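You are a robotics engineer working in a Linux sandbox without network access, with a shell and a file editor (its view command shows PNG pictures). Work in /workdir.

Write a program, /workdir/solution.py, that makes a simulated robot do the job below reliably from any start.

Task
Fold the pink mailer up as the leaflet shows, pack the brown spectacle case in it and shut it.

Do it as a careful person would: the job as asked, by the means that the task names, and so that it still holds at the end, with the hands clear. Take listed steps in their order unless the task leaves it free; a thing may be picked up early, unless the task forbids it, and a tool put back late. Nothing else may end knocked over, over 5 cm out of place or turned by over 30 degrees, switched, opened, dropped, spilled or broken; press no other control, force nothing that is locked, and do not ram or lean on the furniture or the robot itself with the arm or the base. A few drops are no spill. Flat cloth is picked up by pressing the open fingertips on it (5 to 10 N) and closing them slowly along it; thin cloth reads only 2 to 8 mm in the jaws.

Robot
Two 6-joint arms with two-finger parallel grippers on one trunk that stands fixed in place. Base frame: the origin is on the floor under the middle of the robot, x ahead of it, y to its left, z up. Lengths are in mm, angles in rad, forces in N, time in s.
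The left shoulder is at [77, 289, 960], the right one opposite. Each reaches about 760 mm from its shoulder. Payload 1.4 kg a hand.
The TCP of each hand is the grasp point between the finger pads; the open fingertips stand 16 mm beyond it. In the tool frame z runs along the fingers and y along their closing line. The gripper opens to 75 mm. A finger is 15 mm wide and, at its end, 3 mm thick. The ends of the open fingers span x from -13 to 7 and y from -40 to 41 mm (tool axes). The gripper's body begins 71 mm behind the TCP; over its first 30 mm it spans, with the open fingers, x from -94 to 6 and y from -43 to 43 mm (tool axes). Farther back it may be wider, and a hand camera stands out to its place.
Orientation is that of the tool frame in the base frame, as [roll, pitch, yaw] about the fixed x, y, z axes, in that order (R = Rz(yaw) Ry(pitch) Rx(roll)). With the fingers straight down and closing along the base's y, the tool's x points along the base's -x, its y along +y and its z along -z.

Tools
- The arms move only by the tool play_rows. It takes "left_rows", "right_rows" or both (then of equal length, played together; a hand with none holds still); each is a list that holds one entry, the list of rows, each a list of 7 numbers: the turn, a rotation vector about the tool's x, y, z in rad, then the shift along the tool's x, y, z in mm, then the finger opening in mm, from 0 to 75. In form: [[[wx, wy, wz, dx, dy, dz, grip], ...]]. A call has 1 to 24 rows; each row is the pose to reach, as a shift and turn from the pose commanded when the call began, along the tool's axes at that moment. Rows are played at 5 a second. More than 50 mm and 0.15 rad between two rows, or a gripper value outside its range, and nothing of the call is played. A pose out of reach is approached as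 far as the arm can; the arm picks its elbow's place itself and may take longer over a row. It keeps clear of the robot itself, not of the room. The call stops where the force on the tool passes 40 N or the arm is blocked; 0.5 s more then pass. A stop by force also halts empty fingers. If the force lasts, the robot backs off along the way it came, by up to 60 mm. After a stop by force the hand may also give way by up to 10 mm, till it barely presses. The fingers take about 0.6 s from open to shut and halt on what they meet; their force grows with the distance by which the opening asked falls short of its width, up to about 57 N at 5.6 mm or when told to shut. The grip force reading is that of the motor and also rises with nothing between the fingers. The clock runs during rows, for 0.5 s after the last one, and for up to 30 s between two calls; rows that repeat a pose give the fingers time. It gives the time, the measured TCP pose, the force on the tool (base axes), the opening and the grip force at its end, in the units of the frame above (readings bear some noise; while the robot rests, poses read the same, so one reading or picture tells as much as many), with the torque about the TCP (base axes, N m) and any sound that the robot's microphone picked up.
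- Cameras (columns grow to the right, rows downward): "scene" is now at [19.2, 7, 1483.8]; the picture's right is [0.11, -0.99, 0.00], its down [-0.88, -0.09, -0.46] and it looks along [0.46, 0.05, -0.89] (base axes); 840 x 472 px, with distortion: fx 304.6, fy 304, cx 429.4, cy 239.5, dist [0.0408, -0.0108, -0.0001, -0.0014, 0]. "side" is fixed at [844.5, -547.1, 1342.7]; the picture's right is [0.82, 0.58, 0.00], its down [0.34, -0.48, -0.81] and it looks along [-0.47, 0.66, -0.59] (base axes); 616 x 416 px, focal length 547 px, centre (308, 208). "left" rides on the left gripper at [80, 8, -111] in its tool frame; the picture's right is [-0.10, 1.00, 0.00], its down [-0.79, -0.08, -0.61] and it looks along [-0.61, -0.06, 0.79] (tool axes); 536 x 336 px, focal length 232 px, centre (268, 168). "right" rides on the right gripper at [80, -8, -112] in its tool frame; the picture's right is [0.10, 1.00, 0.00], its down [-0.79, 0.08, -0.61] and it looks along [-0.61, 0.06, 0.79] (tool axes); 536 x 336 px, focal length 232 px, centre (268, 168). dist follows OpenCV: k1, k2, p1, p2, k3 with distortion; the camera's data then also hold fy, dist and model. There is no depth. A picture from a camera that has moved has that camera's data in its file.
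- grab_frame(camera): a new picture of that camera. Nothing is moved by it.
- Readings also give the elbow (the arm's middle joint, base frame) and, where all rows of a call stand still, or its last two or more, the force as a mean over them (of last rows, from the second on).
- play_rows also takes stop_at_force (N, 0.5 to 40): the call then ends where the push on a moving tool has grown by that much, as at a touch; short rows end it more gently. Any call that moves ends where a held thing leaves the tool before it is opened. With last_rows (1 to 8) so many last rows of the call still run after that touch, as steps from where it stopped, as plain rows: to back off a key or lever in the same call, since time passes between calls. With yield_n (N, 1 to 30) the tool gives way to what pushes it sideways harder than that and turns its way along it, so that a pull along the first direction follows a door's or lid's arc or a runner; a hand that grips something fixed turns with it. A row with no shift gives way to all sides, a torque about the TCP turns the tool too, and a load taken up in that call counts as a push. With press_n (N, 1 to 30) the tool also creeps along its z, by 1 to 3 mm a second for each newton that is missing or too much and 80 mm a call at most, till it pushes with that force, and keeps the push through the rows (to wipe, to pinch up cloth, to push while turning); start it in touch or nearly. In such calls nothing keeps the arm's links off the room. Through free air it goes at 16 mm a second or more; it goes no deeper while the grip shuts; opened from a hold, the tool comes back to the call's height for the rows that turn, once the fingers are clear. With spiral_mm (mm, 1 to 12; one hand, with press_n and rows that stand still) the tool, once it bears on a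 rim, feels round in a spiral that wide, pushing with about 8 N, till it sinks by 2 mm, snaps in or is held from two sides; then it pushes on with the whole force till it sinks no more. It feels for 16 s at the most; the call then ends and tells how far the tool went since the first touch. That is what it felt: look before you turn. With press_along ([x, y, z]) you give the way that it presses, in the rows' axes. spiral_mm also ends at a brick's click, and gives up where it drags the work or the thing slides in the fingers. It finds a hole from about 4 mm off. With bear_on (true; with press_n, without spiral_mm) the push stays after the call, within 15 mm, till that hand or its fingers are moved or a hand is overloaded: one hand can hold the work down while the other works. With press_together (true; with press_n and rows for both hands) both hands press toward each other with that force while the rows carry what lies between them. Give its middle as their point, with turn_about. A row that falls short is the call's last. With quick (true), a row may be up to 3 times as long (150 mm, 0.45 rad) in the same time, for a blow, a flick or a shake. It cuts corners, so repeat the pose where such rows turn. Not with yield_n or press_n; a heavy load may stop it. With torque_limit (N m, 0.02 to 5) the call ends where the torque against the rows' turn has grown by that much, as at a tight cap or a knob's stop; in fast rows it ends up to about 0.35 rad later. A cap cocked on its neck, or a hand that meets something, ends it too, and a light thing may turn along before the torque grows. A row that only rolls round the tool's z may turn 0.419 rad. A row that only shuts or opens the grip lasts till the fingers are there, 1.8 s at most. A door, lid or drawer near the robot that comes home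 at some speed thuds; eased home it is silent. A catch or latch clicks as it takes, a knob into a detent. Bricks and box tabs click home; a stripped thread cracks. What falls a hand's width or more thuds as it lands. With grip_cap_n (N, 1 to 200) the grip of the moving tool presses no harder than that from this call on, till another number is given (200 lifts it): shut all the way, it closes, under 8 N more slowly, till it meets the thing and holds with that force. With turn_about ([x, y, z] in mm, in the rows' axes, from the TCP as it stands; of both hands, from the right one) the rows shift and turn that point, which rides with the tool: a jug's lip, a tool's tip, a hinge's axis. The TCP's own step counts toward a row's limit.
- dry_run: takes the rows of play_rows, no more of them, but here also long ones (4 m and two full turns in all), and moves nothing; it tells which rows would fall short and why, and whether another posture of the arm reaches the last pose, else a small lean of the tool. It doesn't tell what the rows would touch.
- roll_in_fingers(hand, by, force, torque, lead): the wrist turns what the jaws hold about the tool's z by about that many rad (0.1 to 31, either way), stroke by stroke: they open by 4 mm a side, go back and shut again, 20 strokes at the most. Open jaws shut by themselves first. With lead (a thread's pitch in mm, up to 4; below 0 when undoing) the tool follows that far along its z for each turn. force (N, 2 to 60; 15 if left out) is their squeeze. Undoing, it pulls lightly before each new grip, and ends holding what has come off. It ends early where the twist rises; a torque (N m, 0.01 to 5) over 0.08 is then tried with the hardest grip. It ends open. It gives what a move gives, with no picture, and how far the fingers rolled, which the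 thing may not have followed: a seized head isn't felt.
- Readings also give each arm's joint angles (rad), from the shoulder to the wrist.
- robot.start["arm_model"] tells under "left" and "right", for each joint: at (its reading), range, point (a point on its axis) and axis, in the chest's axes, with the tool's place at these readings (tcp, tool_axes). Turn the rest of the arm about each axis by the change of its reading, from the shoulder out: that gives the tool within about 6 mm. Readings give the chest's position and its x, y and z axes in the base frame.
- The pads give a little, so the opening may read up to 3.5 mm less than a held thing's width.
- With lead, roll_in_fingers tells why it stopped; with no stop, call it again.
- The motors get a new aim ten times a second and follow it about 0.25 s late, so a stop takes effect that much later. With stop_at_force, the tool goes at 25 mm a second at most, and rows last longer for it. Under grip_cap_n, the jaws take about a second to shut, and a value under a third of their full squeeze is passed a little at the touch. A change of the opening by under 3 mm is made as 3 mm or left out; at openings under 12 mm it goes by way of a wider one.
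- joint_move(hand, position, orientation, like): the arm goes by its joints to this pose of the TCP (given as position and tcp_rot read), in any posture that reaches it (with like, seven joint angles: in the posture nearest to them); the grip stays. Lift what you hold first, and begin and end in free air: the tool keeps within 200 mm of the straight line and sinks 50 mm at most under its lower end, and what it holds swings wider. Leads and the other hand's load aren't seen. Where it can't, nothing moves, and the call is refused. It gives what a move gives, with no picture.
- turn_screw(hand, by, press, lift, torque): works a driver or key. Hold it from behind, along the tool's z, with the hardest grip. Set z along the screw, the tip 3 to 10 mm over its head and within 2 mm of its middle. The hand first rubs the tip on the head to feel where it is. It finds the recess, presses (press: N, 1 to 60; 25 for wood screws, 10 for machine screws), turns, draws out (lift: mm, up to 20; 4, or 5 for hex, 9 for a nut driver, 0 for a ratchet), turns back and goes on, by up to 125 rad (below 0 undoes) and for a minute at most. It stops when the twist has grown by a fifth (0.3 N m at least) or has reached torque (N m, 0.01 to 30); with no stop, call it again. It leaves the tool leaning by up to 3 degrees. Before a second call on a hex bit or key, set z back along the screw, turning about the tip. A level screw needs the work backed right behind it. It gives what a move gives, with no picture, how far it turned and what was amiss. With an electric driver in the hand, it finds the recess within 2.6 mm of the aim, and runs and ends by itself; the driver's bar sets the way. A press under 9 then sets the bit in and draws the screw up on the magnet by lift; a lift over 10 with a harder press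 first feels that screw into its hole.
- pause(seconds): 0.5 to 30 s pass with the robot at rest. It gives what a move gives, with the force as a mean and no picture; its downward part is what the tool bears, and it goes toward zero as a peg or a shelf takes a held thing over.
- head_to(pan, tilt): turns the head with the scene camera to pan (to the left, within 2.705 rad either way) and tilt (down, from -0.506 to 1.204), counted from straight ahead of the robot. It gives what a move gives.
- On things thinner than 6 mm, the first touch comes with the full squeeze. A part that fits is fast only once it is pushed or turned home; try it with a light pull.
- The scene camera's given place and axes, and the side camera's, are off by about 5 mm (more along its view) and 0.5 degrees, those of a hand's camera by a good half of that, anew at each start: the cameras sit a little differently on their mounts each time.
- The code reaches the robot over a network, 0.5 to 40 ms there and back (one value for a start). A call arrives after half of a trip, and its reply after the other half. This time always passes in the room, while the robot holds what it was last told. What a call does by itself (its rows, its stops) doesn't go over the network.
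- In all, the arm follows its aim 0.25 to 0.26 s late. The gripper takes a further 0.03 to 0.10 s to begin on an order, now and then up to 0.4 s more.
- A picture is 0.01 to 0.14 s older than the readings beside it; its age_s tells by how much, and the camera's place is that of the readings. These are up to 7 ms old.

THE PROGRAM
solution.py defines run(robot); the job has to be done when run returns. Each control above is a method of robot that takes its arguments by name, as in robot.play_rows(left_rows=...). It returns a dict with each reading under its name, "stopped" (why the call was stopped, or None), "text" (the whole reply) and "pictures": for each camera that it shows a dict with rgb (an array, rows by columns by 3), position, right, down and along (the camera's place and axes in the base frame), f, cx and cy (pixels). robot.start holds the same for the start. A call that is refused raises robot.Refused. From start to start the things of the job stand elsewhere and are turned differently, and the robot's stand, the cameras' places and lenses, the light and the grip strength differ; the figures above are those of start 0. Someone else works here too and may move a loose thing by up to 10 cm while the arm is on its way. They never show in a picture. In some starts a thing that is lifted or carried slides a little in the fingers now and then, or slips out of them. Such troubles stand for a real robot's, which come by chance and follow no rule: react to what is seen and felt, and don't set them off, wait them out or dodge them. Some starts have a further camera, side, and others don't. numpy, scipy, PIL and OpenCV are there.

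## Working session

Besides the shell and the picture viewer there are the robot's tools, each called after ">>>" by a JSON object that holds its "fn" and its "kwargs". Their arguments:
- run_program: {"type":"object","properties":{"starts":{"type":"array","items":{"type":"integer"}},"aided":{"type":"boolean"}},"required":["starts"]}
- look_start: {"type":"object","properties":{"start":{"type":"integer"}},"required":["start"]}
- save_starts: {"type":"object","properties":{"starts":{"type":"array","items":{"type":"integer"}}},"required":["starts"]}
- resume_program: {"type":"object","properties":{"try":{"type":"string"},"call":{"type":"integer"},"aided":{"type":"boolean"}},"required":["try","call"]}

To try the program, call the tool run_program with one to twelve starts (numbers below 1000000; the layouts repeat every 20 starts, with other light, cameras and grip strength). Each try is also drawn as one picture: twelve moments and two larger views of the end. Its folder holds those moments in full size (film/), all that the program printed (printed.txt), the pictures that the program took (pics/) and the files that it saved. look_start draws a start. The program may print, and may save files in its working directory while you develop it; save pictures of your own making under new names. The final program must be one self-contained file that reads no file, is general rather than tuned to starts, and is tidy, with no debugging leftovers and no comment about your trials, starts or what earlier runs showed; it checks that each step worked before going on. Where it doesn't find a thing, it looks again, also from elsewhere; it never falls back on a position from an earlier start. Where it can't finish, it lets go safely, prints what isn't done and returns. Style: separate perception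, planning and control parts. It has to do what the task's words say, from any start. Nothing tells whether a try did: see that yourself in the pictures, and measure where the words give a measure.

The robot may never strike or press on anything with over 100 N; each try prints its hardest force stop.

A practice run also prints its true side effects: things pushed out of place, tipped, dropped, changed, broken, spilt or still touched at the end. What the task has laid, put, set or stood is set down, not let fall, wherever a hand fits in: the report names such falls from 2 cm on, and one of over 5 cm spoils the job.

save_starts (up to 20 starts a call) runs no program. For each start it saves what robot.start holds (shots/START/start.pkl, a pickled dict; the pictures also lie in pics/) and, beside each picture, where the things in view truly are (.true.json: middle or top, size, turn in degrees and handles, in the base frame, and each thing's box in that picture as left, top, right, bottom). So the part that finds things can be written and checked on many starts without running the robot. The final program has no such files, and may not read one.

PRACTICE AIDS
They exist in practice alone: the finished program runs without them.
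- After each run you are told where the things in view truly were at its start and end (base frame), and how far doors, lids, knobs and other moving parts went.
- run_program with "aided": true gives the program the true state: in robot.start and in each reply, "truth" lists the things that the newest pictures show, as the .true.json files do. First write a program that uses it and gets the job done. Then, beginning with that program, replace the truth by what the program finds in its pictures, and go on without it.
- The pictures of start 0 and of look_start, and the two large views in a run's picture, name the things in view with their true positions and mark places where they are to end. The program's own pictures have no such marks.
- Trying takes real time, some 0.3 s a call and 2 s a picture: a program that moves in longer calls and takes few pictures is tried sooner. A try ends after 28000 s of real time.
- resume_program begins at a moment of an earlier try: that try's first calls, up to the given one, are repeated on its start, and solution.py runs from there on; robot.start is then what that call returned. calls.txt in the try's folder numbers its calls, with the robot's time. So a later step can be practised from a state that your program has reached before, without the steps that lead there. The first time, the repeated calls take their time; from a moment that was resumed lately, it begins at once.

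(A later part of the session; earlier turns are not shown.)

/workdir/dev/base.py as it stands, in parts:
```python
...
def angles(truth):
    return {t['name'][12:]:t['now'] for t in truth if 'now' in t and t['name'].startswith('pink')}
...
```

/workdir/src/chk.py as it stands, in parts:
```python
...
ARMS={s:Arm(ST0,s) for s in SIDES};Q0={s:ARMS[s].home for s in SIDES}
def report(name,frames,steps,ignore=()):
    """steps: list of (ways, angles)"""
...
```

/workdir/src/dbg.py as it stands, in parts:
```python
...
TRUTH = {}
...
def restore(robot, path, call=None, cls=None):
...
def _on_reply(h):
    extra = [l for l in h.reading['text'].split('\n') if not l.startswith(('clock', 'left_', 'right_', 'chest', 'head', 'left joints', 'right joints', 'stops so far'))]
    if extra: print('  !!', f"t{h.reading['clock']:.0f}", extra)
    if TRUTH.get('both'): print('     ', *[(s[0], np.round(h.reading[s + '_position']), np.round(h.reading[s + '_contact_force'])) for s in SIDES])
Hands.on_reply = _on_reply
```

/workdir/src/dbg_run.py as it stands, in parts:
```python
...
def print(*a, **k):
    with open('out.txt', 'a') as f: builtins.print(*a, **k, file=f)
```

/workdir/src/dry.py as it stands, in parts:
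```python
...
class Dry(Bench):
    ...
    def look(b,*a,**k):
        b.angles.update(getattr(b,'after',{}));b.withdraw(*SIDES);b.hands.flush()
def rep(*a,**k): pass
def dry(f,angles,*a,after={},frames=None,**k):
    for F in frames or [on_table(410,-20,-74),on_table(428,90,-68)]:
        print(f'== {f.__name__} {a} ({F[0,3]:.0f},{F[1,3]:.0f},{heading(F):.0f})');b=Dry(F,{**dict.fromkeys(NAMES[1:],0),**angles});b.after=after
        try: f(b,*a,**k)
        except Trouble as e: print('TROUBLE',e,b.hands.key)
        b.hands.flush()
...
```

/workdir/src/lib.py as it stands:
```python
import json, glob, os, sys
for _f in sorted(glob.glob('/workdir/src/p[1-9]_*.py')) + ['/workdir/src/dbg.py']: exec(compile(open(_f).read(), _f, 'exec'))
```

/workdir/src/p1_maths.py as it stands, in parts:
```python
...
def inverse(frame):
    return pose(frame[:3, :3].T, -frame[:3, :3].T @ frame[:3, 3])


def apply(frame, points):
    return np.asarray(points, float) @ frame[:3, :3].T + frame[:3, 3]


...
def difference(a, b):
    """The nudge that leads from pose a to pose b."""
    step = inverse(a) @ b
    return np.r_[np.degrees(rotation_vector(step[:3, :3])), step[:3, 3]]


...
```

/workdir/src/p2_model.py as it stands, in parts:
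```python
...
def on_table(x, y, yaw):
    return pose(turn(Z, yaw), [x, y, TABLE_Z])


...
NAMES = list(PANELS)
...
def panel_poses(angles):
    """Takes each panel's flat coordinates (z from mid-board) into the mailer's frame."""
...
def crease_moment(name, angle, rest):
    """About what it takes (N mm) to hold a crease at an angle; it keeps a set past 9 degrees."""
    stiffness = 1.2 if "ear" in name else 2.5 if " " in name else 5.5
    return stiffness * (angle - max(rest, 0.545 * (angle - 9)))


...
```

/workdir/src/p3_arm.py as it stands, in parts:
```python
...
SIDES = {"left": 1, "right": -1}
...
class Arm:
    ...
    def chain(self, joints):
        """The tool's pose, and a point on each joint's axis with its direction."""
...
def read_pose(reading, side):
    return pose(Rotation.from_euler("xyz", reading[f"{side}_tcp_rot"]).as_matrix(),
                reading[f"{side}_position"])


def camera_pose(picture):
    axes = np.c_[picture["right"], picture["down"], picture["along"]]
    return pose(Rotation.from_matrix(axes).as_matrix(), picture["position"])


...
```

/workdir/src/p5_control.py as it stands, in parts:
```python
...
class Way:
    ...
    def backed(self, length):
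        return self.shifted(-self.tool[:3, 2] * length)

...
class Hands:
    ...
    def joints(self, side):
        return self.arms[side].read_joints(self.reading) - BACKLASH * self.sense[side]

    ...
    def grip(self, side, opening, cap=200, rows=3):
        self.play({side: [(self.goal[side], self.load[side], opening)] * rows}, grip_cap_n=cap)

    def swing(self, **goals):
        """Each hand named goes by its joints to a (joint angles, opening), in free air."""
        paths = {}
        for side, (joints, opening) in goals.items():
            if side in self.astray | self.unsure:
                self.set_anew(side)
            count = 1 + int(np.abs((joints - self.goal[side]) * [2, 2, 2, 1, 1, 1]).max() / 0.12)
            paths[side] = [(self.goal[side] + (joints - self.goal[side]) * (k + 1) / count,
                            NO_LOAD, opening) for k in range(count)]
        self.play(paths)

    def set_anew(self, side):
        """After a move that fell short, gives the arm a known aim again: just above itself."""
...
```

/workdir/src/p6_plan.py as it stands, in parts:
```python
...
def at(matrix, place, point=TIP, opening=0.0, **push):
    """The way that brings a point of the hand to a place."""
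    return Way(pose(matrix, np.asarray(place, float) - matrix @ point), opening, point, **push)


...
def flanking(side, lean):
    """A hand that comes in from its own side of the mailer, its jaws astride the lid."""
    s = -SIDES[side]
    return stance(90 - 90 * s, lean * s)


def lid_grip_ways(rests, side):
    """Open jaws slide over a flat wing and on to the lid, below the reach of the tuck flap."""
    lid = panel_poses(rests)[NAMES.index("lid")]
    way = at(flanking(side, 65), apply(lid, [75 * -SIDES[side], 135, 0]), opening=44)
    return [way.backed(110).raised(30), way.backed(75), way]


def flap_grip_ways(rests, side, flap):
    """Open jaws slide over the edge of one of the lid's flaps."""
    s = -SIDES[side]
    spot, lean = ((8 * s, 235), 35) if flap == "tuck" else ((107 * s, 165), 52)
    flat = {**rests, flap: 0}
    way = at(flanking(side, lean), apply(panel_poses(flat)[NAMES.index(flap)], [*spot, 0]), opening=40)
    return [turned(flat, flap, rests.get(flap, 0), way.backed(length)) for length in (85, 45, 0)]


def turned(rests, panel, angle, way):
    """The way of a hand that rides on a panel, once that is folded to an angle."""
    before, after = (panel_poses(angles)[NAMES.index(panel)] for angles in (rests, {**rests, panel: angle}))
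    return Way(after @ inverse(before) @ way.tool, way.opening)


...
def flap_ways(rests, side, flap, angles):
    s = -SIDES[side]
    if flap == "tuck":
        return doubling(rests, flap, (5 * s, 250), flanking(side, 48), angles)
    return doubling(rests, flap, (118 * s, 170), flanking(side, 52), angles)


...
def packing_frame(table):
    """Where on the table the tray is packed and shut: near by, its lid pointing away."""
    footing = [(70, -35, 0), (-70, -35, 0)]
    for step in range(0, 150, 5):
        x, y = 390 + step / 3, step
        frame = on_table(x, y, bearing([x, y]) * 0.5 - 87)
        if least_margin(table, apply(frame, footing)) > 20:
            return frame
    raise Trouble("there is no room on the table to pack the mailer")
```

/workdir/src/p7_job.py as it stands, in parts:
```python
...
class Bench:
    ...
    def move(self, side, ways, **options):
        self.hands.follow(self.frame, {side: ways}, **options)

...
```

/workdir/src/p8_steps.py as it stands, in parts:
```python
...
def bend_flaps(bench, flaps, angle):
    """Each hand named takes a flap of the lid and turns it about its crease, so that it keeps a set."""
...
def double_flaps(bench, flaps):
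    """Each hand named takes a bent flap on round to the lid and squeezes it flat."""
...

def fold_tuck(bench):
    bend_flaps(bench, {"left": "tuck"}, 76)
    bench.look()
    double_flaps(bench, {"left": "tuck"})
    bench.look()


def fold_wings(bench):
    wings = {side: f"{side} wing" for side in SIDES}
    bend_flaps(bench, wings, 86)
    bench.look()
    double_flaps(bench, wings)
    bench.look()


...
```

>>> {"fn": "resume_program", "kwargs": {"try": "069_start0", "call": 592, "aided": true}}

```text
start 0: the program ran to its end; ended at 999 s after 87 calls; force stops 0; side effects: none; picture: runs/070_start0/film.png
truly, at the start (base frame, mm): pink mailer middle [401.0, 27.0, 741.0], turned -80.0 degrees; brown spectacle case middle [606.0, -123.0, 756.0], turned -175.0 degrees; pink mailer inside top [405.0, 28.0, 743.0], turned -80.0 degrees; pink mailer left front ear middle [301.0, 131.0, 741.0], turned to -0.0 degrees (shut 90.0, open 0.0); pink mailer left outer wall middle [380.0, 149.0, 741.0], turned to -0.0 degrees (shut 90.0, open 0.0); pink mailer front wall middle [321.0, 13.0, 741.0], turned to 0.0 degrees (shut 90.0, open 0.0); pink mailer left wall top middle [375.0, 178.0, 741.0], turned to 0.0 degrees (shut 90.0, open 0.0); pink mailer left inner wall middle [370.0, 206.0, 741.0], turned to 0.0 degrees (shut 90.0, open 0.0); pink mailer right front ear middle [342.0, -105.0, 741.0], turned to -0.0 degrees (shut 90.0, open 0.0); pink mailer left back ear middle [460.0, 159.0, 741.0], turned to 0.0 degrees (shut 90.0, open 0.0); pink mailer right wall top middle [428.0, -123.0, 741.0], turned to 0.0 degrees (shut 90.0, open 0.0); pink mailer right outer wall middle [423.0, -95.0, 741.0], turned to -0.0 degrees (shut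 90.0, open 0.0); pink mailer back wall middle [482.0, 41.0, 741.0], turned to -0.0 degrees (shut 90.0, open 0.0); pink mailer right inner wall middle [433.0, -151.0, 741.0], turned to 0.0 degrees (shut 90.0, open 0.0); pink mailer left lid wing middle [544.0, 159.0, 741.0], turned to 0.0 degrees (shut 90.0, open 0.0); pink mailer right back ear middle [501.0, -77.0, 741.0], turned to 0.0 degrees (shut 90.0, open 0.0)
truly, at the end (base frame, mm): pink mailer middle [339.0, -44.0, 741.0], turned -61.0 degrees; brown spectacle case middle [362.0, -33.0, 759.0], turned -64.0 degrees; pink mailer inside top [343.0, -42.0, 743.0], turned -61.0 degrees; pink mailer left lid wing middle [326.0, 64.0, 848.0], turned to 41.4 degrees (shut 90.0, open 0.0); pink mailer right lid wing middle [422.0, -113.0, 848.0], turned to 44.6 degrees (shut 90.0, open 0.0); pink mailer tuck flap middle [371.0, -27.0, 920.0], turned to 31.7 degrees (shut 90.0, open 0.0); pink mailer left wall top middle [294.0, 40.0, 793.0], turned to 88.3 degrees (shut 90.0, open 0.0); pink mailer right wall top middle [385.0, -127.0, 793.0], turned to 81.0 degrees (shut 90.0, open 0.0); pink mailer lid middle [385.0, -19.0, 847.0], turned to 2.5 degrees (shut 90.0, open 0.0); pink mailer left outer wall middle [292.0, 43.0, 767.0], turned to 89.4 degrees (shut 90.0, open 0.0); pink mailer left inner wall middle [295.0, 36.0, 768.0], turned to 90.9 degrees (shut 90.0, open 0.0); pink mailer right outer wall middle [387.0, -130.0, 767.0], turned to 89.5 degrees (shut 90.0, open 0.0); pink mailer right inner wall middle [383.0, -124.0, 769.0], turned to 98.1 degrees (shut 90.0, open 0.0); pink mailer front wall middle [290.0, -71.0, 767.0], turned to 90.0 degrees (shut 90.0, open 0.0); pink mailer back wall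 middle [388.0, -17.0, 767.0], turned to 91.2 degrees (shut 90.0, open 0.0)
truly, parts that move: pink mailer left front ear turns from 90 (shut) to 0 (open) degrees: -0 at the start, -0 to -0 on the way, -0 at the end; pink mailer left outer wall turns from 90 (shut) to 0 (open) degrees: -0 at the start, -0 to 89.4 on the way, 89.4 at the end; pink mailer front wall turns from 90 (shut) to 0 (open) degrees: 0 at the start, 0 to 90 on the way, 90 at the end; pink mailer left wall top turns from 90 (shut) to 0 (open) degrees: 0 at the start, 0 to 88.4 on the way, 88.3 at the end; pink mailer left inner wall turns from 90 (shut) to 0 (open) degrees: 0 at the start, 0 to 90.9 on the way, 90.9 at the end; pink mailer right front ear turns from 90 (shut) to 0 (open) degrees: -0 at the start, -0 to -0 on the way, -0 at the end; pink mailer left back ear turns from 90 (shut) to 0 (open) degrees: 0 at the start, 0 to 0 on the way, 0 at the end; pink mailer right wall top turns from 90 (shut) to 0 (open) degrees: 0 at the start, 0 to 81.1 on the way, 81 at the end
```

```bash
/workdir/last
```

```text
/workdir/runs/070_start0
bend20  l t910 tip [-106.   53.  106.] err [-0.  1. -4.] rot 1 f [-1.  3. -1.] w2/30N box [ 3. -2.  7.] LW=17 back=90 RW=22
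bend36  l t911 tip [-104.   49.  107.] err [-1.  1. -3.] rot 1 f [-1.  2.  0.] w2/30N box [ 3. -2.  6.] LW=33 back=90 RW=39
bend53  l t912 tip [-101.   44.  108.] err [-1.  0. -3.] rot 1 f [-0.  1. -1.] w2/30N box [ 3. -1.  6.] LW=49 back=90 RW=56
bend70  l t914 tip [-97.  43. 107.] err [-3.  3. -4.] rot 1 f [-2. -1. -0.] w2/29N box [ 3. -2.  7.] LW=67 back=90 RW=72
bend86  l t916 tip [-92.  41. 106.] err [-4.  1. -5.] rot 1 f [-2. -1.  2.] w2/30N box [ 3. -1.  6.] LW=83 back=90 RW=89
free    l t920 tip [-134.   15.  149.] err [2. 1. 0.] rot 0 f [ 1.  2. -1.] w40/0N box [ 3. -1.  7.] LW=40 back=90 RW=45
LOOK20 call 613 t924 at 398,-1,-83 moved [ 4. -1.  7.] vs [ 1.  1. -0.] 0.63 LI=91 LT=88 LFE=90 LO=89 RI=98 RFE=90 LBE=90 RT=81 RO=90 LW=40 front=90 RBE=90 back=90 RW=45
  l [-112.   39.  113.] err [-0.  1. -2.] F0+0 box [-0.  0. -1.] LW=42
  r [103.  50. 141.] err [-7. 14. 26.] F0+1 box [-0.  0. -1.] 
  l [-104.   30.  114.] err [ 1. -2. -1.] F1-0 box [ 3. -1. -8.] LW=51 back=90 lid=3 RW=48
  r [ 95.  39. 145.] err [-9.  9. 30.] F1+0 box [ 3. -1. -8.] 
  l [-98.  28. 114.] err [-1.  0. -0.] F3-0 box [  7.  -2. -14.] LW=42 RW=53
  r [ 87.  38. 147.] err [-9. 11. 32.] F3-1 box [  7.  -2. -14.] 
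  l [-92.  26. 112.] err [-3.  0. -3.] F4+0 box [ 10.   2. -15.] lid=1 RW=60
  r [ 86.  46. 150.] err [-2. 19. 35.] F4-2 box [ 10.   2. -15.] 
  l [-78.  36. 120.] err [2. 8. 5.] F4-1 box [ 14.   1. -21.] lid=0 RW=62
  r [ 80.  54. 151.] err [ 1. 27. 36.] F4-3 box [ 14.   1. -21.] 
  l [-72.  45. 125.] err [-0. 15. 10.] F5-2 box [ 17.   6. -25.] RW=64
  r [ 83.  68. 152.] err [11. 37. 37.] F5-5 box [ 17.   6. -25.] 
  l [-69.  54. 127.] err [-4. 18. 12.] F6-5 box [ 19.  10. -26.] 
  r [ 83.  77. 152.] err [18. 41. 37.] F6-6 box [ 19.  10. -26.] 
  l [-56.  47. 118.] err [6. 6. 3.] F6-6 box [ 20.  11. -27.] lid=2 RW=45
  r [ 55.  68. 150.] err [-6. 27. 35.] F6-6 box [ 20.  11. -27.] 
  l [-55.  52. 116.] err [4. 5. 1.] F7-7 box [ 20.  11. -28.] 
  r [ 53.  70. 150.] err [-5. 23. 35.] F7-7 box [ 20.  11. -28.] 
flat    l t942 tip [-56.  50. 114.] err [ 3.  3. -1.] rot 0 f [-2. -0.  2.] w0/44N box [ 20.  11. -28.] LW=41 back=90 RW=45
flat    r t942 tip [ 54.  67. 149.] err [-5. 20. 34.] rot 7 f [-0. -0.  1.] w0/0N box [ 20.  11. -28.] LW=41 back=90 RW=45
free    r t945 tip [142.  62. 187.] err [-5. 12. 29.] rot 7 f [-1. -3. -1.] w45/0N box [ 18.  11. -35.] LW=41 back=91 RW=45
LOOK21 call 635 t948 at 364,-16,-67 moved [ 17.  12. -36.] vs [-1.  0. -1.] 0.53 LI=91 LT=88 LFE=90 LO=89 RI=98 RFE=90 LBE=90 RT=81 RO=90 LW=41 front=90 RBE=90 back=91 RW=45
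bend20  l t959 tip [ -8.  39. 175.] err [-0. -7. -4.] rot 2 f [3. 1. 5.] w2/30N box [ 0. -1. -1.] LW=41 back=91 lid=7 tuck=10 RW=45
bend34  l t961 tip [ -9.  35. 173.] err [-1. -7. -3.] rot 2 f [ 0. -2.  5.] w2/30N box [-1. -0.  1.] LW=41 back=91 lid=9 tuck=21 RW=45
bend48  l t962 tip [ -6.  35. 171.] err [ 2. -4. -2.] rot 1 f [-1. -1.  7.] w2/30N box [-1.  2.  5.] LW=41 back=91 lid=8 tuck=37 RW=45
bend62  l t963 tip [ -6.  35. 169.] err [ 2. -1. -1.] rot 1 f [-2. -1.  5.] w2/30N box [-1.  3.  6.] LW=41 back=91 lid=8 tuck=52 RW=45
bend76  l t964 tip [ -7.  34. 166.] err [ 1. -1. -0.] rot 0 f [-1. -1.  7.] w2/29N box [-1.  3.  6.] LW=41 back=91 lid=7 tuck=67 RW=45
free    l t968 tip [-42.  13. 215.] err [ 0.  2. -1.] rot 0 f [3. 0. 1.] w40/0N box [-1.  2.  2.] LW=41 back=91 tuck=32 RW=45
LOOK22 call 657 t972 at 369,-16,-67 moved [-1.  2.  5.] vs [0. 1. 3.] 0.60 LI=91 LT=88 LFE=90 LO=89 RI=98 RFE=90 LBE=90 RT=81 RO=90 LW=41 front=90 RBE=90 back=91 tuck=32 RW=45
  l [ -4.  36. 188.] err [ 1.  2. -2.] F0+0 box [-0. -1. -3.] 
  l [ -8.  19. 178.] err [-3. -8. -5.] F3-2 box [ 1. -1. -5.] back=92 lid=9 tuck=34
  l [ -8.  16. 168.] err [-3. -5. -6.] F6-4 box [ 1. -2. -6.] lid=14 tuck=37
  l [ -6.  21. 160.] err [-1.  2. -4.] F8-4 box [ 1. -1. -7.] tuck=32
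  l [ -4.  24. 159.] err [1. 4. 5.] F9-4 box [ 1.  1. -7.] 
  l [  7.  50. 163.] err [12. 26. 18.] F10-4 box [ 1.  8. -4.] lid=2
  l [-17.  64. 122.] err [-12.  33. -15.] F12-12 box [ 1.  8. -5.] lid=7
  l [ -8.  46. 126.] err [-3. 10. -8.] F13-13 box [  4.  10. -12.] 
  l [ -8.  50. 126.] err [-3.  7. -5.] F13-13 box [  4.  10. -12.] lid=4
flat    l t992 tip [ -7.  48. 126.] err [-2.  5. -5.] rot 1 f [-1.  0.  1.] w0/31N box [  4.   9. -13.] LW=41 back=91 lid=3 tuck=32 RW=45
free    l t996 tip [-58.  43. 209.] err [-1. -2. -3.] rot 1 f [ 2.  2. -0.] w47/0N box [  8.   9. -23.] LW=41 back=91 lid=2 tuck=32 RW=45
LOOK23 call 679 t999 at 351,-34,-60 moved [  8.   9. -23.] vs [-0.  1. -1.] 0.60 LI=91 LT=88 LFE=90 LO=89 RI=98 RFE=90 LBE=90 RT=81 RO=90 LW=41 front=90 RBE=90 back=91 lid=2 tuck=32 RW=45
```

```bash
cd /workdir; sed -n 604,622p runs/070_start0/calls.txt | cut -c1-260; python3 - <<'E'
exec(open('/workdir/src/chk.py').read())
for n in (20,21,22):
    d=pickle.load(open(f'/workdir/runs/070_start0/s{n}.pkl','rb'))
    L=pickle.load(open(f'/workdir/runs/070_start0/look{n}.pkl','rb'))
    for k,s in enumerate(SIDES):
        a=ARMS[s];vars(a).update(d['arms'][s])
        cam=camera_pose(L['views'][k][0]);tool=cam@inverse(a.mount)
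        print(n,s,difference(d['hands']['commanded'][s],tool).round(1),np.degrees(d['hands']['goal'][s]).round())
E
```

```text
604 915.5 s play_rows
605 915.5 s grab_frame
606 917.5 s play_rows
607 920.3 s play_rows
608 920.3 s grab_frame
609 924.3 s play_rows
610 924.3 s grab_frame
611 924.4 s grab_frame
612 924.5 s grab_frame
613 924.5 s grab_frame
614 927.3 s play_rows
615 929.1 s play_rows
616 930.4 s play_rows
617 931.3 s play_rows
618 932.8 s play_rows
619 933.8 s play_rows
620 934.7 s play_rows
621 936.2 s play_rows
622 937.5 s play_rows
20 left [ 0.3 -0.6 -0.6 -0.3 -0.7 -0.2] [ 32.  18.  83.  79.  90. -33.]
20 right [  3.6  -6.1   1.    0.4   0.3 -13.9] [ 29.  18.  83.  83.  92. -38.]
21 left [ 0.7  0.5 -0.3  0.6 -0.6  5.8] [ 33.  18.  83.  79.  90. -29.]
21 right [  3.5  -5.3   0.3  -1.2  -1.7 -10.4] [ 28.  21.  78.  84.  92. -43.]
22 left [-0.2 -0.1  0.3 -0.6 -0.1 -0.2] [44.  9. 94. 77. 90. -1.]
22 right [  5.4  -4.5   0.9   0.4   0.9 -17.1] [ 26.  20.  80.  84.  92. -62.]
```

```bash
cd /workdir/src; python3 - <<'E'
s=open('dbg.py').read()
s=s.replace("""    if TRUTH.get('both'): print('     ', *[(s[0], np.round(h.reading[s + '_position']), np.round(h.reading[s + '_contact_force'])) for s in SIDES])""",
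"""    if TRUTH.get('both'):
        print('     ', TRUTH['calls'], *[f"{s[0]} {difference(h.arms[s].chain(h.aim[s])[0], read_pose(h.reading, s)).round()} q{np.degrees(h.joints(s)).round()}" for s in SIDES], [l for l in h.reading['text'].split('\\n') if ' joints' in l or 'stops' in l])""")
open('dbg.py','w').write(s)
E
cat > x_b.py <<'E'
def run(robot):
    b = bench = restore(robot, '/workdir/runs/069_start0/s19.pkl')
    TRUTH['verbose'] = 1; TRUTH['skip'] = ('ear', 'outer', 'top', 'inner', 'front'); TRUTH['both'] = 1
    try:
        wings = {side: f"{side} wing" for side in SIDES}
        bend_flaps(bench, wings, 86)
        bench.look()
    except Trouble as e: print('TROUBLE', e)
E
./mk x_b.py
```

```text
(no output)
```

>>> {"fn": "resume_program", "kwargs": {"try": "069_start0", "call": 592, "aided": true}}

```text
start 0: the program ran to its end; ended at 925 s after 21 calls; force stops 0; side effects: none; picture: runs/071_start0/film.png
truly, at the start (base frame, mm): pink mailer middle [401.0, 27.0, 741.0], turned -80.0 degrees; brown spectacle case middle [606.0, -123.0, 756.0], turned -175.0 degrees; pink mailer inside top [405.0, 28.0, 743.0], turned -80.0 degrees; pink mailer left front ear middle [301.0, 131.0, 741.0], turned to -0.0 degrees (shut 90.0, open 0.0); pink mailer left outer wall middle [380.0, 149.0, 741.0], turned to -0.0 degrees (shut 90.0, open 0.0); pink mailer front wall middle [321.0, 13.0, 741.0], turned to 0.0 degrees (shut 90.0, open 0.0); pink mailer left wall top middle [375.0, 178.0, 741.0], turned to 0.0 degrees (shut 90.0, open 0.0); pink mailer left inner wall middle [370.0, 206.0, 741.0], turned to 0.0 degrees (shut 90.0, open 0.0); pink mailer right front ear middle [342.0, -105.0, 741.0], turned to -0.0 degrees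 (shut 90.0, open 0.0); pink mailer left back ear middle [460.0, 159.0, 741.0], turned to 0.0 degrees (shut 90.0, open 0.0); pink mailer right wall top middle [428.0, -123.0, 741.0], turned to 0.0 degrees (shut 90.0, open 0.0); pink mailer right outer wall middle [423.0, -95.0, 741.0], turned to -0.0 degrees (shut 90.0, open 0.0); pink mailer back wall middle [482.0, 41.0, 741.0], turned to -0.0 degrees (shut 90.0, open 0.0); pink mailer right inner wall middle [433.0, -151.0, 741.0], turned to 0.0 degrees (shut 90.0, open 0.0); pink mailer left lid wing middle [544.0, 159.0, 741.0], turned to 0.0 degrees (shut 90.0, open 0.0); pink mailer right back ear middle [501.0, -77.0, 741.0], turned to 0.0 degrees (shut 90.0, open 0.0)
truly, at the end (base frame, mm): pink mailer middle [387.0, -13.0, 741.0], turned -85.0 degrees; brown spectacle case middle [408.0, -10.0, 759.0], turned -88.0 degrees; pink mailer inside top [391.0, -13.0, 743.0], turned -85.0 degrees; pink mailer left lid wing middle [423.0, 92.0, 849.0], turned to 38.9 degrees (shut 90.0, open 0.0); pink mailer right lid wing middle [439.0, -109.0, 849.0], turned to 45.2 degrees (shut 90.0, open 0.0); pink mailer tuck flap middle [443.0, -8.0, 924.0], turned to 0.9 degrees (shut 90.0, open 0.0); pink mailer left wall top middle [378.0, 82.0, 793.0], turned to 88.4 degrees (shut 90.0, open 0.0); pink mailer right wall top middle [395.0, -108.0, 793.0], turned to 81.0 degrees (shut 90.0, open 0.0); pink mailer left outer wall middle [378.0, 85.0, 767.0], turned to 89.4 degrees (shut 90.0, open 0.0); pink mailer left inner wall middle [379.0, 78.0, 768.0], turned to 90.8 degrees (shut 90.0, open 0.0); pink mailer lid middle [444.0, -8.0, 847.0], turned to 0.2 degrees (shut 90.0, open 0.0); pink mailer right outer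 wall middle [395.0, -111.0, 767.0], turned to 89.5 degrees (shut 90.0, open 0.0); pink mailer right inner wall middle [395.0, -104.0, 769.0], turned to 98.1 degrees (shut 90.0, open 0.0); pink mailer front wall middle [330.0, -18.0, 767.0], turned to 90.0 degrees (shut 90.0, open 0.0); pink mailer back wall middle [443.0, -8.0, 767.0], turned to 89.6 degrees (shut 90.0, open 0.0); leaflet middle [679.0, 277.0, 873.0], turned -44.0 degrees
truly, parts that move: pink mailer left front ear turns from 90 (shut) to 0 (open) degrees: -0 at the start, -0 to -0 on the way, -0 at the end; pink mailer left outer wall turns from 90 (shut) to 0 (open) degrees: -0 at the start, -0 to 89.4 on the way, 89.4 at the end; pink mailer front wall turns from 90 (shut) to 0 (open) degrees: 0 at the start, 0 to 90 on the way, 90 at the end; pink mailer left wall top turns from 90 (shut) to 0 (open) degrees: 0 at the start, 0 to 88.4 on the way, 88.4 at the end; pink mailer left inner wall turns from 90 (shut) to 0 (open) degrees: 0 at the start, 0 to 90.8 on the way, 90.8 at the end; pink mailer right front ear turns from 90 (shut) to 0 (open) degrees: -0 at the start, -0 to -0 on the way, -0 at the end; pink mailer left back ear turns from 90 (shut) to 0 (open) degrees: 0 at the start, 0 to 0 on the way, 0 at the end; pink mailer right wall top turns from 90 (shut) to 0 (open) degrees: 0 at the start, 0 to 81 on the way, 81 at the end
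```

```bash
/workdir/last | cut -c1-330
```

```text
/workdir/runs/071_start0
      593 l [-0.  0.  0. -1.  3. -1.] q[  4.  25.  96.  54.  38. -85.] r [  5.  -2.  -5. -24.  -8. -16.] q[  1.  28.  87.  65.  37. -96.] ["left joints allow a turn about the tool's z of: [0.524, -3.665]", "right joints allow a turn about the tool's z of: [3.84, -0.349]", 'stops so far: 1']
      594 l [-0. -0. -0. -2.  3. -1.] q[ 14.  29. 104.  30.  40. -69.] r [  5.  -4.  -5. -31. -17. -19.] q[ 11.  30.  96.  40.  38. -80.] ["left joints allow a turn about the tool's z of: [0.698, -3.316]", "right joints allow a turn about the tool's z of: [3.491, -0.524]", 'stops so far: 1']
      595 l [-0. -0.  0. -1.  3. -0.] q[ 14.  29. 104.  30.  41. -69.] r [  4.  -4.  -3. -29. -14. -17.] q[ 11.  30.  96.  40.  38. -79.] ["left joints allow a turn about the tool's z of: [0.698, -3.316]", "right joints allow a turn about the tool's z of: [3.491, -0.524]", 'stops so far: 1']
      596 l [ 0. -1.  2. -5.  6.  3.] q[ 17.  18. 123.   2.  52. -41.] r [  3.  -6.  -3. -32. -14. -11.] q[ 13.  18. 117.   9.  48. -48.] ["left joints allow a turn about the tool's z of: [1.396, -2.793]", "right joints allow a turn about the tool's z of: [2.967, -1.222]", 'stops so far: 1']
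bend20  l t910 tip [-106.   53.  105.] err [-0.  0. -5.] rot 1 f [-0.  2. -0.] w2/30N box [ 3. -1.  6.] LW=16 back=90 RW=22
      598 l [-0. -2.  1. -9.  6.  3.] q[ 22.  13. 132. -11.  67. -22.] r [  2.  -7.  -2. -36. -13.  -9.] q[ 18.  13. 128.  -7.  63. -29.] ["left joints allow a turn about the tool's z of: [1.745, -2.443]", "right joints allow a turn about the tool's z of: [2.618, -1.571]", 'stops so far: 1']
bend36  l t911 tip [-104.   48.  106.] err [-1.  1. -4.] rot 1 f [ 1.  3. -1.] w2/30N box [ 3. -1.  6.] LW=33 back=90 RW=39
      600 l [  0.  -2.   1. -11.   3.   4.] q[ 29.  11. 136. -16.  85.  -7.] r [  2.  -8.   0. -38. -10.  -7.] q[ 24.  10. 134. -15.  80. -14.] ["left joints allow a turn about the tool's z of: [1.92, -2.269]", "right joints allow a turn about the tool's z of: [2.269, -1.745]", 'stops so far: 1']
bend53  l t912 tip [-101.   44.  107.] err [-1.  0. -3.] rot 1 f [ 0.  0. -0.] w2/30N box [ 3. -1.  6.] LW=49 back=90 RW=56
      602 l [ -0.  -2.  -1. -14.   3.   1.] q[ 36.  12. 134. -14. 103.   9.] r [  0.  -9.   2. -43.  -6. -11.] q[ 31.   9. 134. -15.  99.   0.] ["left joints allow a turn about the tool's z of: [2.269, -1.92]", "right joints allow a turn about the tool's z of: [2.094, -2.094]", 'stops so far: 1']
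bend70  l t914 tip [-97.  43. 106.] err [-3.  2. -4.] rot 1 f [-3. -1.  0.] w2/30N box [ 3. -1.  6.] LW=67 back=90 RW=73
      604 l [ -0.  -2.  -2. -11.   1.   1.] q[ 42.  15. 128.  -4. 120.  26.] r [ -0.  -8.   3. -42.  -3. -10.] q[ 37.  12. 129.  -9. 117.  14.] ["left joints allow a turn about the tool's z of: [2.618, -1.571]", "right joints allow a turn about the tool's z of: [1.745, -0.698]", 'stops so far: 1']
bend86  l t916 tip [-93.  40. 105.] err [-4.  1. -5.] rot 2 f [-1. -1.  1.] w2/30N box [ 4. -0.  5.] LW=83 back=90 RW=90
      606 l [-1.  0. -0.  3.  0. -0.] q[ 25.  12. 134. -14.  74. -16.] r [  3.  -7.   0. -30.  -6.  -9.] q[ 20.  12. 131. -12.  69. -22.] ["left joints allow a turn about the tool's z of: [1.745, -2.443]", "right joints allow a turn about the tool's z of: [2.443, -1.571]", 'stops so far: 1']
      607 l [-0.  0. -0. -3.  1.  4.] q[ 21.  -3. 139.  -3.  70. -19.] r [  2.  -7.  -1. -25.  -7.  -3.] q[ 15.  -2. 136.  -3.  65. -27.] ["left joints allow a turn about the tool's z of: [1.745, -2.443]", "right joints allow a turn about the tool's z of: [2.618, -1.571]", 'stops so far: 1']
free    l t920 tip [-134.   16.  149.] err [2. 2. 1.] rot 0 f [ 1.  0. -0.] w40/0N box [ 4. -0.  8.] LW=39 back=90 RW=45
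      609 l [ 0. -0. -1. -0. -0.  0.] q[ 32.  19.  82.  80.  90. -33.] r [  4.  -6.   1.   1.   0. -14.] q[ 29.  13.  86.  79.  91. -38.] ["left joints allow a turn about the tool's z of: [1.396, -2.793]", "right joints allow a turn about the tool's z of: [2.793, -1.396]", 'stops so far: 1']
LOOK20 call 613 t924 at 398,-1,-83 moved [4. 0. 7.] vs [ 1.  0. -1.] 0.63 LI=91 LT=88 LFE=90 LO=89 RI=98 RFE=90 LBE=90 RT=81 RO=90 LW=39 front=90 RBE=90 back=90 RW=45
```

```bash
cd /workdir/src; python3 - <<'E'
s=open('p5_control.py').read()
s=s.replace('''            if side in self.astray | self.unsure:
                self.set_anew(side)
''','''            off = difference(self.commanded[side], read_pose(self.reading, side))
            if side in self.astray | self.unsure or np.linalg.norm(off * [4, 4, 4, 1, 1, 1]) > 18:
                self.set_anew(side)
''')
open('p5_control.py','w').write(s)
s=open('p2_model.py').read()
s=s.replace('''2.5 if " " in name else 5.5''','''2.5 if " " in name else 4 if name == "tuck" else 5.5''')
open('p2_model.py','w').write(s)
s=open('p6_plan.py').read()
i=s.index("def lid_grip_ways");j=s.index("def flap_grip_ways")
s=s[:i]+'''def wing_hold_ways(rests):
    """Jaws slide over the folded right wing from the front, out of the tuck flap's way."""
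    flat = {**rests, "right wing": 0}
    way = at(flanking("right", 62), apply(panel_poses(flat)[NAMES.index("right wing")], [113, 155, 0]), opening=30)
    return [turned(flat, "right wing", min(rests["right wing"], 90), way.backed(length)) for length in (90, 40, 0)]


'''+s[j:]
s=s.replace("(5 * s, 250), flanking(side, 48)","(0, 252), flanking(side, 48)")
open('p6_plan.py','w').write(s)
s=open('p8_steps.py').read()
i=s.index("def fold_tuck");j=s.index("def fold_wings")
s=s[:i]+'''def fold_tuck(bench):
    hold = wing_hold_ways(bench.angles)
    bench.hold("right", hold)
    bench.hands.grip("right", 0, 45, 3)
    rep(bench, 'right', 'hold')
    bend_flaps(bench, {"left": "tuck"}, 77)
    bench.angles["tuck"] = 36
    double_flaps(bench, {"left": "tuck"})
    bench.hands.grip("right", 30, rows=2)
    bench.move("right", hold[::-1])
    bench.look()


'''+s[j:]
open('p8_steps.py','w').write(s)
E
cat > /tmp/g1.py <<'E'
exec(open('/workdir/src/dry.py').read())
A=dict(front=89,back=89)
for s in SIDES: A.update({f'{s} {k}':90 for k in ('front ear','back ear','outer','top','inner')})
def state(*a):pass
TRUTH['calls']=0
FS=[on_table(390,0,-87),on_table(420,90,-81)]
dry(fold_tuck,{**A,'left wing':95,'right wing':95},after={'tuck':37},frames=FS)
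A.update({'left wing':95,'right wing':95})
report('h',FS,[({'right':wing_hold_ways(A)[-1]},{**A,'tuck':t}) for t in range(0,181,15)],('right wing',))
E
python3 /tmp/g1.py | sed -E 's/ l:(lid|tuck)=-?[0-9]+@[0-9]+//g' | grep -vE 'n[0-9]+$'
cat > x_b.py <<'E'
def run(robot):
    b = bench = restore(robot, '/workdir/runs/069_start0/s19.pkl')
    TRUTH['verbose'] = 1; TRUTH['skip'] = ('ear', 'outer', 'top', 'inner', 'front')
    try:
        b.look()
        fold_wings(b)
        fold_tuck(b)
    except Trouble as e: print('TROUBLE', e)
E
./mk x_b.py
```

```text
== fold_tuck () (390,0,-87)
  fold_tuck:301 n41 llim=7@1 rlim=11@14 rbeam=15@32
  fold_tuck:302 n3 r:RW=-5@1
  bend_flaps:271 n13 llim=10@1
  bend_flaps:275 n15 arms=-6@10
  bend_flaps:278 n6 arms=-6@3
  bend_flaps:279 n8 arms=-11@3
  fold_tuck:308 n10 rbeam=15@10
  fold_tuck:309 n19 llim=6@19 rlim=6@19 arms=15@15
== fold_tuck () (420,90,-81)
  fold_tuck:301 n32 llim=8@1
  fold_tuck:302 n3 r:RW=-5@1
  bend_flaps:271 n12 llim=10@1
  bend_flaps:275 n15 llim=9@15 arms=-5@7
  bend_flaps:278 n6 arms=-6@5
  bend_flaps:279 n8 arms=-11@3
  fold_tuck:309 n14 llim=8@14
== h
  (390,0,-87) r:tuck=-10@6
  (420,90,-81) r:tuck=-10@6
```

```bash
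cd /workdir/src; sed -i 's/((8 \* s, 235), 35) if flap/((22 * s, 235), 42) if flap/; s/\[113, 155, 0\]), opening=30/[114, 153, 0]), opening=30/; s/flanking("right", 62), apply/flanking("right", 64), apply/; s/(0, 252), flanking(side, 48)/(10 * s, 252), flanking(side, 48)/' p6_plan.py
sed -i "s/wing_hold_ways(A)\[-1\]/Way(wing_hold_ways(A)[-1].tool,3)/" /tmp/g1.py
python3 /tmp/g1.py | sed -E 's/ l:(lid|tuck)=-?[0-9]+@[0-9]+//g' | grep -vE 'n[0-9]+$'; ./mk x_b.py
```

```text
== fold_tuck () (390,0,-87)
  fold_tuck:301 n42 llim=7@1 rlim=11@14 rbeam=5@34
  fold_tuck:302 n3 r:RW=-5@1
  bend_flaps:271 n10 llim=11@1
  bend_flaps:275 n15 llim=8@15 arms=14@6
  bend_flaps:278 n6 arms=14@3
  bend_flaps:279 n8 arms=16@1
  fold_tuck:308 n10 rbeam=5@9
  fold_tuck:309 n20 llim=6@20 rlim=6@20 rbeam=12@1 arms=12@11
== fold_tuck () (420,90,-81)
  fold_tuck:301 n32 llim=8@1
  fold_tuck:302 n3 r:RW=-5@1
  bend_flaps:271 n10 llim=10@1
  bend_flaps:275 n15 llim=4@15 arms=14@6
  bend_flaps:278 n6 arms=14@3
  bend_flaps:279 n8 arms=17@1
  fold_tuck:309 n14 llim=8@14
== h
  (390,0,-87) r:tuck=-6@6
  (420,90,-81) r:tuck=-6@6
```

```bash
cd /workdir/src; python3 - <<'E'
s=open('p6_plan.py').read()
s=s.replace('''[114, 153, 0]), opening=30)
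    return [turned(flat, "right wing", min(rests["right wing"], 90), way.backed(length)) for length in (90, 40, 0)]''','''[113, 151, 0]), opening=40)
    return [turned(flat, "right wing", 81, way.backed(length)) for length in (65, 35, 0)]''')
s=s.replace("x, y = 390 + step / 3, step","x, y = 398 + step / 4, step")
open('p6_plan.py','w').write(s)
E
sed -i 's/bench.hands.grip("right", 30, rows=2)/bench.hands.grip("right", 40, rows=2)/' p8_steps.py
python3 /tmp/g1.py | sed -E 's/ l:(lid|tuck)=-?[0-9]+@[0-9]+//g' | grep -vE 'n[0-9]+$'; ./mk x_b.py
```

```text
== fold_tuck () (390,0,-87)
  fold_tuck:301 n40 llim=7@1 rlim=12@14 rbeam=8@34
  fold_tuck:302 n3 r:RW=-6@1
  bend_flaps:271 n10 llim=11@1
  bend_flaps:275 n15 llim=8@15
  fold_tuck:308 n7 rbeam=8@7
  fold_tuck:309 n21 llim=6@21 rlim=6@21 rbeam=15@1 arms=16@13
== fold_tuck () (420,90,-81)
  fold_tuck:301 n31 llim=8@1
  fold_tuck:302 n3 r:RW=-6@1
  bend_flaps:271 n10 llim=10@1
  bend_flaps:275 n15 llim=4@15
  fold_tuck:309 n16 llim=8@16
== h
  (390,0,-87) rlim=24@0 r:tuck=-2@6
  (420,90,-81) r:tuck=-2@6
```

>>> {"fn": "resume_program", "kwargs": {"try": "069_start0", "call": 592, "aided": true}}

```text
start 0: the program ran to its end; ended at 959 s after 51 calls; force stops 0; side effects: none; picture: runs/072_start0/film.png
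truly, at the start (base frame, mm): pink mailer middle [401.0, 27.0, 741.0], turned -80.0 degrees; brown spectacle case middle [606.0, -123.0, 756.0], turned -175.0 degrees; pink mailer inside top [405.0, 28.0, 743.0], turned -80.0 degrees; pink mailer left front ear middle [301.0, 131.0, 741.0], turned to -0.0 degrees (shut 90.0, open 0.0); pink mailer left outer wall middle [380.0, 149.0, 741.0], turned to -0.0 degrees (shut 90.0, open 0.0); pink mailer front wall middle [321.0, 13.0, 741.0], turned to 0.0 degrees (shut 90.0, open 0.0); pink mailer left wall top middle [375.0, 178.0, 741.0], turned to 0.0 degrees (shut 90.0, open 0.0); pink mailer left inner wall middle [370.0, 206.0, 741.0], turned to 0.0 degrees (shut 90.0, open 0.0); pink mailer right front ear middle [342.0, -105.0, 741.0], turned to -0.0 degrees (shut 90.0, open 0.0); pink mailer left back ear middle [460.0, 159.0, 741.0], turned to 0.0 degrees (shut 90.0, open 0.0); pink mailer right wall top middle [428.0, -123.0, 741.0], turned to 0.0 degrees (shut 90.0, open 0.0); pink mailer right outer wall middle [423.0, -95.0, 741.0], turned to -0.0 degrees (shut 90.0, open 0.0); pink mailer back wall middle [482.0, 41.0, 741.0], turned to -0.0 degrees (shut 90.0, open 0.0); pink mailer right inner wall middle [433.0, -151.0, 741.0], turned to 0.0 degrees (shut 90.0, open 0.0); pink mailer left lid wing middle [544.0, 159.0, 741.0], turned to 0.0 degrees (shut 90.0, open 0.0); pink mailer right back ear middle [501.0, -77.0, 741.0], turned to 0.0 degrees (shut 90.0, open 0.0)
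truly, at the end (base frame, mm): pink mailer middle [348.0, -18.0, 741.0], turned -92.0 degrees; brown spectacle case middle [374.0, -18.0, 759.0], turned -94.0 degrees; pink mailer inside top [352.0, -18.0, 743.0], turned -92.0 degrees; pink mailer right lid wing middle [385.0, -120.0, 848.0], turned to 40.7 degrees (shut 90.0, open 0.0); pink mailer right wall top middle [344.0, -113.0, 793.0], turned to 81.0 degrees (shut 90.0, open 0.0); pink mailer right inner wall middle [344.0, -109.0, 769.0], turned to 98.1 degrees (shut 90.0, open 0.0); pink mailer right outer wall middle [344.0, -116.0, 767.0], turned to 89.5 degrees (shut 90.0, open 0.0); pink mailer lid middle [401.0, -20.0, 847.0], turned to 1.3 degrees (shut 90.0, open 0.0); pink mailer tuck flap middle [398.0, -20.0, 924.0], turned to 0.7 degrees (shut 90.0, open 0.0); pink mailer front wall middle [291.0, -15.0, 767.0], turned to 90.0 degrees (shut 90.0, open 0.0); pink mailer back wall middle [404.0, -20.0, 767.0], turned to 91.1 degrees (shut 90.0, open 0.0); pink mailer left lid wing middle [393.0, 81.0, 848.0], turned to 42.2 degrees (shut 90.0, open 0.0); pink mailer left wall top middle [352.0, 77.0, 793.0], turned to 88.3 degrees (shut 90.0, open 0.0); pink mailer left inner wall middle [352.0, 74.0, 768.0], turned to 90.8 degrees (shut 90.0, open 0.0); pink mailer left outer wall middle [352.0, 81.0, 767.0], turned to 89.4 degrees (shut 90.0, open 0.0); leaflet middle [679.0, 277.0, 873.0], turned -44.0 degrees
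truly, parts that move: pink mailer left front ear turns from 90 (shut) to 0 (open) degrees: -0 at the start, -0 to -0 on the way, -0 at the end; pink mailer left outer wall turns from 90 (shut) to 0 (open) degrees: -0 at the start, -0 to 89.4 on the way, 89.4 at the end; pink mailer front wall turns from 90 (shut) to 0 (open) degrees: 0 at the start, 0 to 90 on the way, 90 at the end; pink mailer left wall top turns from 90 (shut) to 0 (open) degrees: 0 at the start, 0 to 88.4 on the way, 88.3 at the end; pink mailer left inner wall turns from 90 (shut) to 0 (open) degrees: 0 at the start, 0 to 90.8 on the way, 90.8 at the end; pink mailer right front ear turns from 90 (shut) to 0 (open) degrees: -0 at the start, -0 to -0 on the way, -0 at the end; pink mailer left back ear turns from 90 (shut) to 0 (open) degrees: 0 at the start, 0 to 0 on the way, 0 at the end; pink mailer right wall top turns from 90 (shut) to 0 (open) degrees: 0 at the start, 0 to 81 on the way, 81 at the end
```

```bash
/workdir/last | cut -c1-330
```

```text
/workdir/runs/072_start0
LOOK20 call 598 t903 at 390,1,-87 moved [ 0. -2. -1.] vs [1. 1. 0.] 0.60 LI=91 LT=88 LFE=90 LO=89 RI=98 RFE=90 LBE=90 RT=81 RO=90 front=90 RBE=90 back=89
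bend20  l t912 tip [-104.   49.  106.] err [ 2. -3. -4.] rot 1 f [1. 2. 1.] w2/30N box [-2. -1. -4.] LW=20 back=90 RW=18
bend36  l t913 tip [-102.   45.  106.] err [ 1. -2. -4.] rot 1 f [0. 3. 0.] w2/30N box [-2. -1. -5.] LW=37 back=90 lid=-2 RW=34
bend53  l t915 tip [-99.  41. 106.] err [ 0. -2. -4.] rot 1 f [0. 1. 2.] w2/30N box [-2. -1. -5.] LW=54 back=90 lid=-2 RW=50
bend70  l t916 tip [-94.  41. 107.] err [ 0.  0. -3.] rot 1 f [-2. -1.  1.] w2/30N box [-2. -1. -4.] LW=71 back=90 RW=67
bend86  l t917 tip [-89.  39. 107.] err [-0. -0. -4.] rot 1 f [-2. -1.  4.] w2/30N box [-2. -1. -1.] LW=87 back=90 RW=84
free    l t922 tip [-135.   16.  148.] err [ 2.  3. -0.] rot 0 f [ 2.  1. -1.] w40/0N box [-1. -0. -2.] LW=42 back=90 RW=41
LOOK21 call 619 t926 at 388,-0,-88 moved [-1.  1. -2.] vs [-0.  1.  0.] 0.63 LI=91 LT=88 LFE=90 LO=89 RI=98 RFE=90 LBE=90 RT=81 RO=90 LW=42 front=90 RBE=90 back=90 RW=41
  l [-112.   40.  113.] err [-1.  1. -2.] F0+0 box [ 0. -1. -0.] lid=1 RW=42
  r [113.  38. 112.] err [ 2. -1. -3.] F0+0 box [ 0. -1. -0.] 
  l [-103.   30.  114.] err [ 2. -3. -1.] F1-0 box [  0.   1. -11.] LW=50 back=90 lid=2 RW=45
  r [106.  30. 114.] err [ 1. -3. -2.] F1-0 box [  0.   1. -11.] 
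  l [-93.  28. 115.] err [ 4. -1. -0.] F3-1 box [ -1.   1. -23.] LW=43 back=91 lid=4 RW=41
  r [ 94.  25. 115.] err [-3. -4. -1.] F3-1 box [ -1.   1. -23.] 
  l [-91.  29. 114.] err [-2.  1. -1.] F4-1 box [ -1.  -1. -25.] lid=2
  r [ 92.  26. 113.] err [ 4. -2. -3.] F4-0 box [ -1.  -1. -25.] 
  l [-78.  40. 118.] err [ 1. 11.  3.] F4-2 box [  0.  -5. -26.] 
  r [ 79.  35. 116.] err [-1.  6.  1.] F4-1 box [  0.  -5. -26.] 
  l [-63.  48. 122.] err [ 9. 16.  7.] F5-5 box [ -4.   6. -26.] 
  r [ 59.  48. 125.] err [-13.  15.  10.] F5-5 box [ -4.   6. -26.] 
  l [-61.  48. 120.] err [ 4. 10.  5.] F6-6 box [ -4.   6. -26.] 
  r [ 61.  46. 121.] err [-5.  8.  6.] F6-6 box [ -4.   6. -26.] 
  l [-57.  50. 118.] err [4. 7. 2.] F6-6 box [ -4.   6. -26.] 
  r [ 58.  49. 118.] err [-3.  6.  3.] F6-6 box [ -4.   6. -26.] 
  l [-55.  54. 115.] err [ 3.  5. -0.] F7-7 box [ -4.   6. -26.] 
  r [ 57.  52. 117.] err [-2.  4.  2.] F7-7 box [ -4.   6. -26.] 
flat    l t944 tip [-56.  52. 113.] err [ 2.  3. -2.] rot 0 f [-0. -1. -0.] w0/0N box [ -4.   6. -26.] LW=42 back=91 RW=41
flat    r t944 tip [ 57.  50. 116.] err [-1.  1.  1.] rot 0 f [-0. -1.  1.] w0/42N box [ -4.   6. -26.] LW=42 back=91 RW=41
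free    r t947 tip [148.  53. 159.] err [ 1. -0.  0.] rot 1 f [-0. -1. -1.] w45/0N box [ -3.   6. -28.] LW=42 back=91 RW=41
LOOK22 call 641 t950 at 359,-7,-91 moved [ -3.   5. -30.] vs [-0. -0. -1.] 0.67 LI=91 LT=88 LFE=90 LO=89 RI=98 RFE=90 LBE=90 RT=81 RO=90 LW=42 front=90 RBE=90 back=91 RW=41
  !! t959 ["right hand out of reach, approached as far as the arm can: row 23 (row 23: the arm would meet the robot's body; short by 6.0 mm and 0.07 rad)"]
TROUBLE a hand fell short of its place
```

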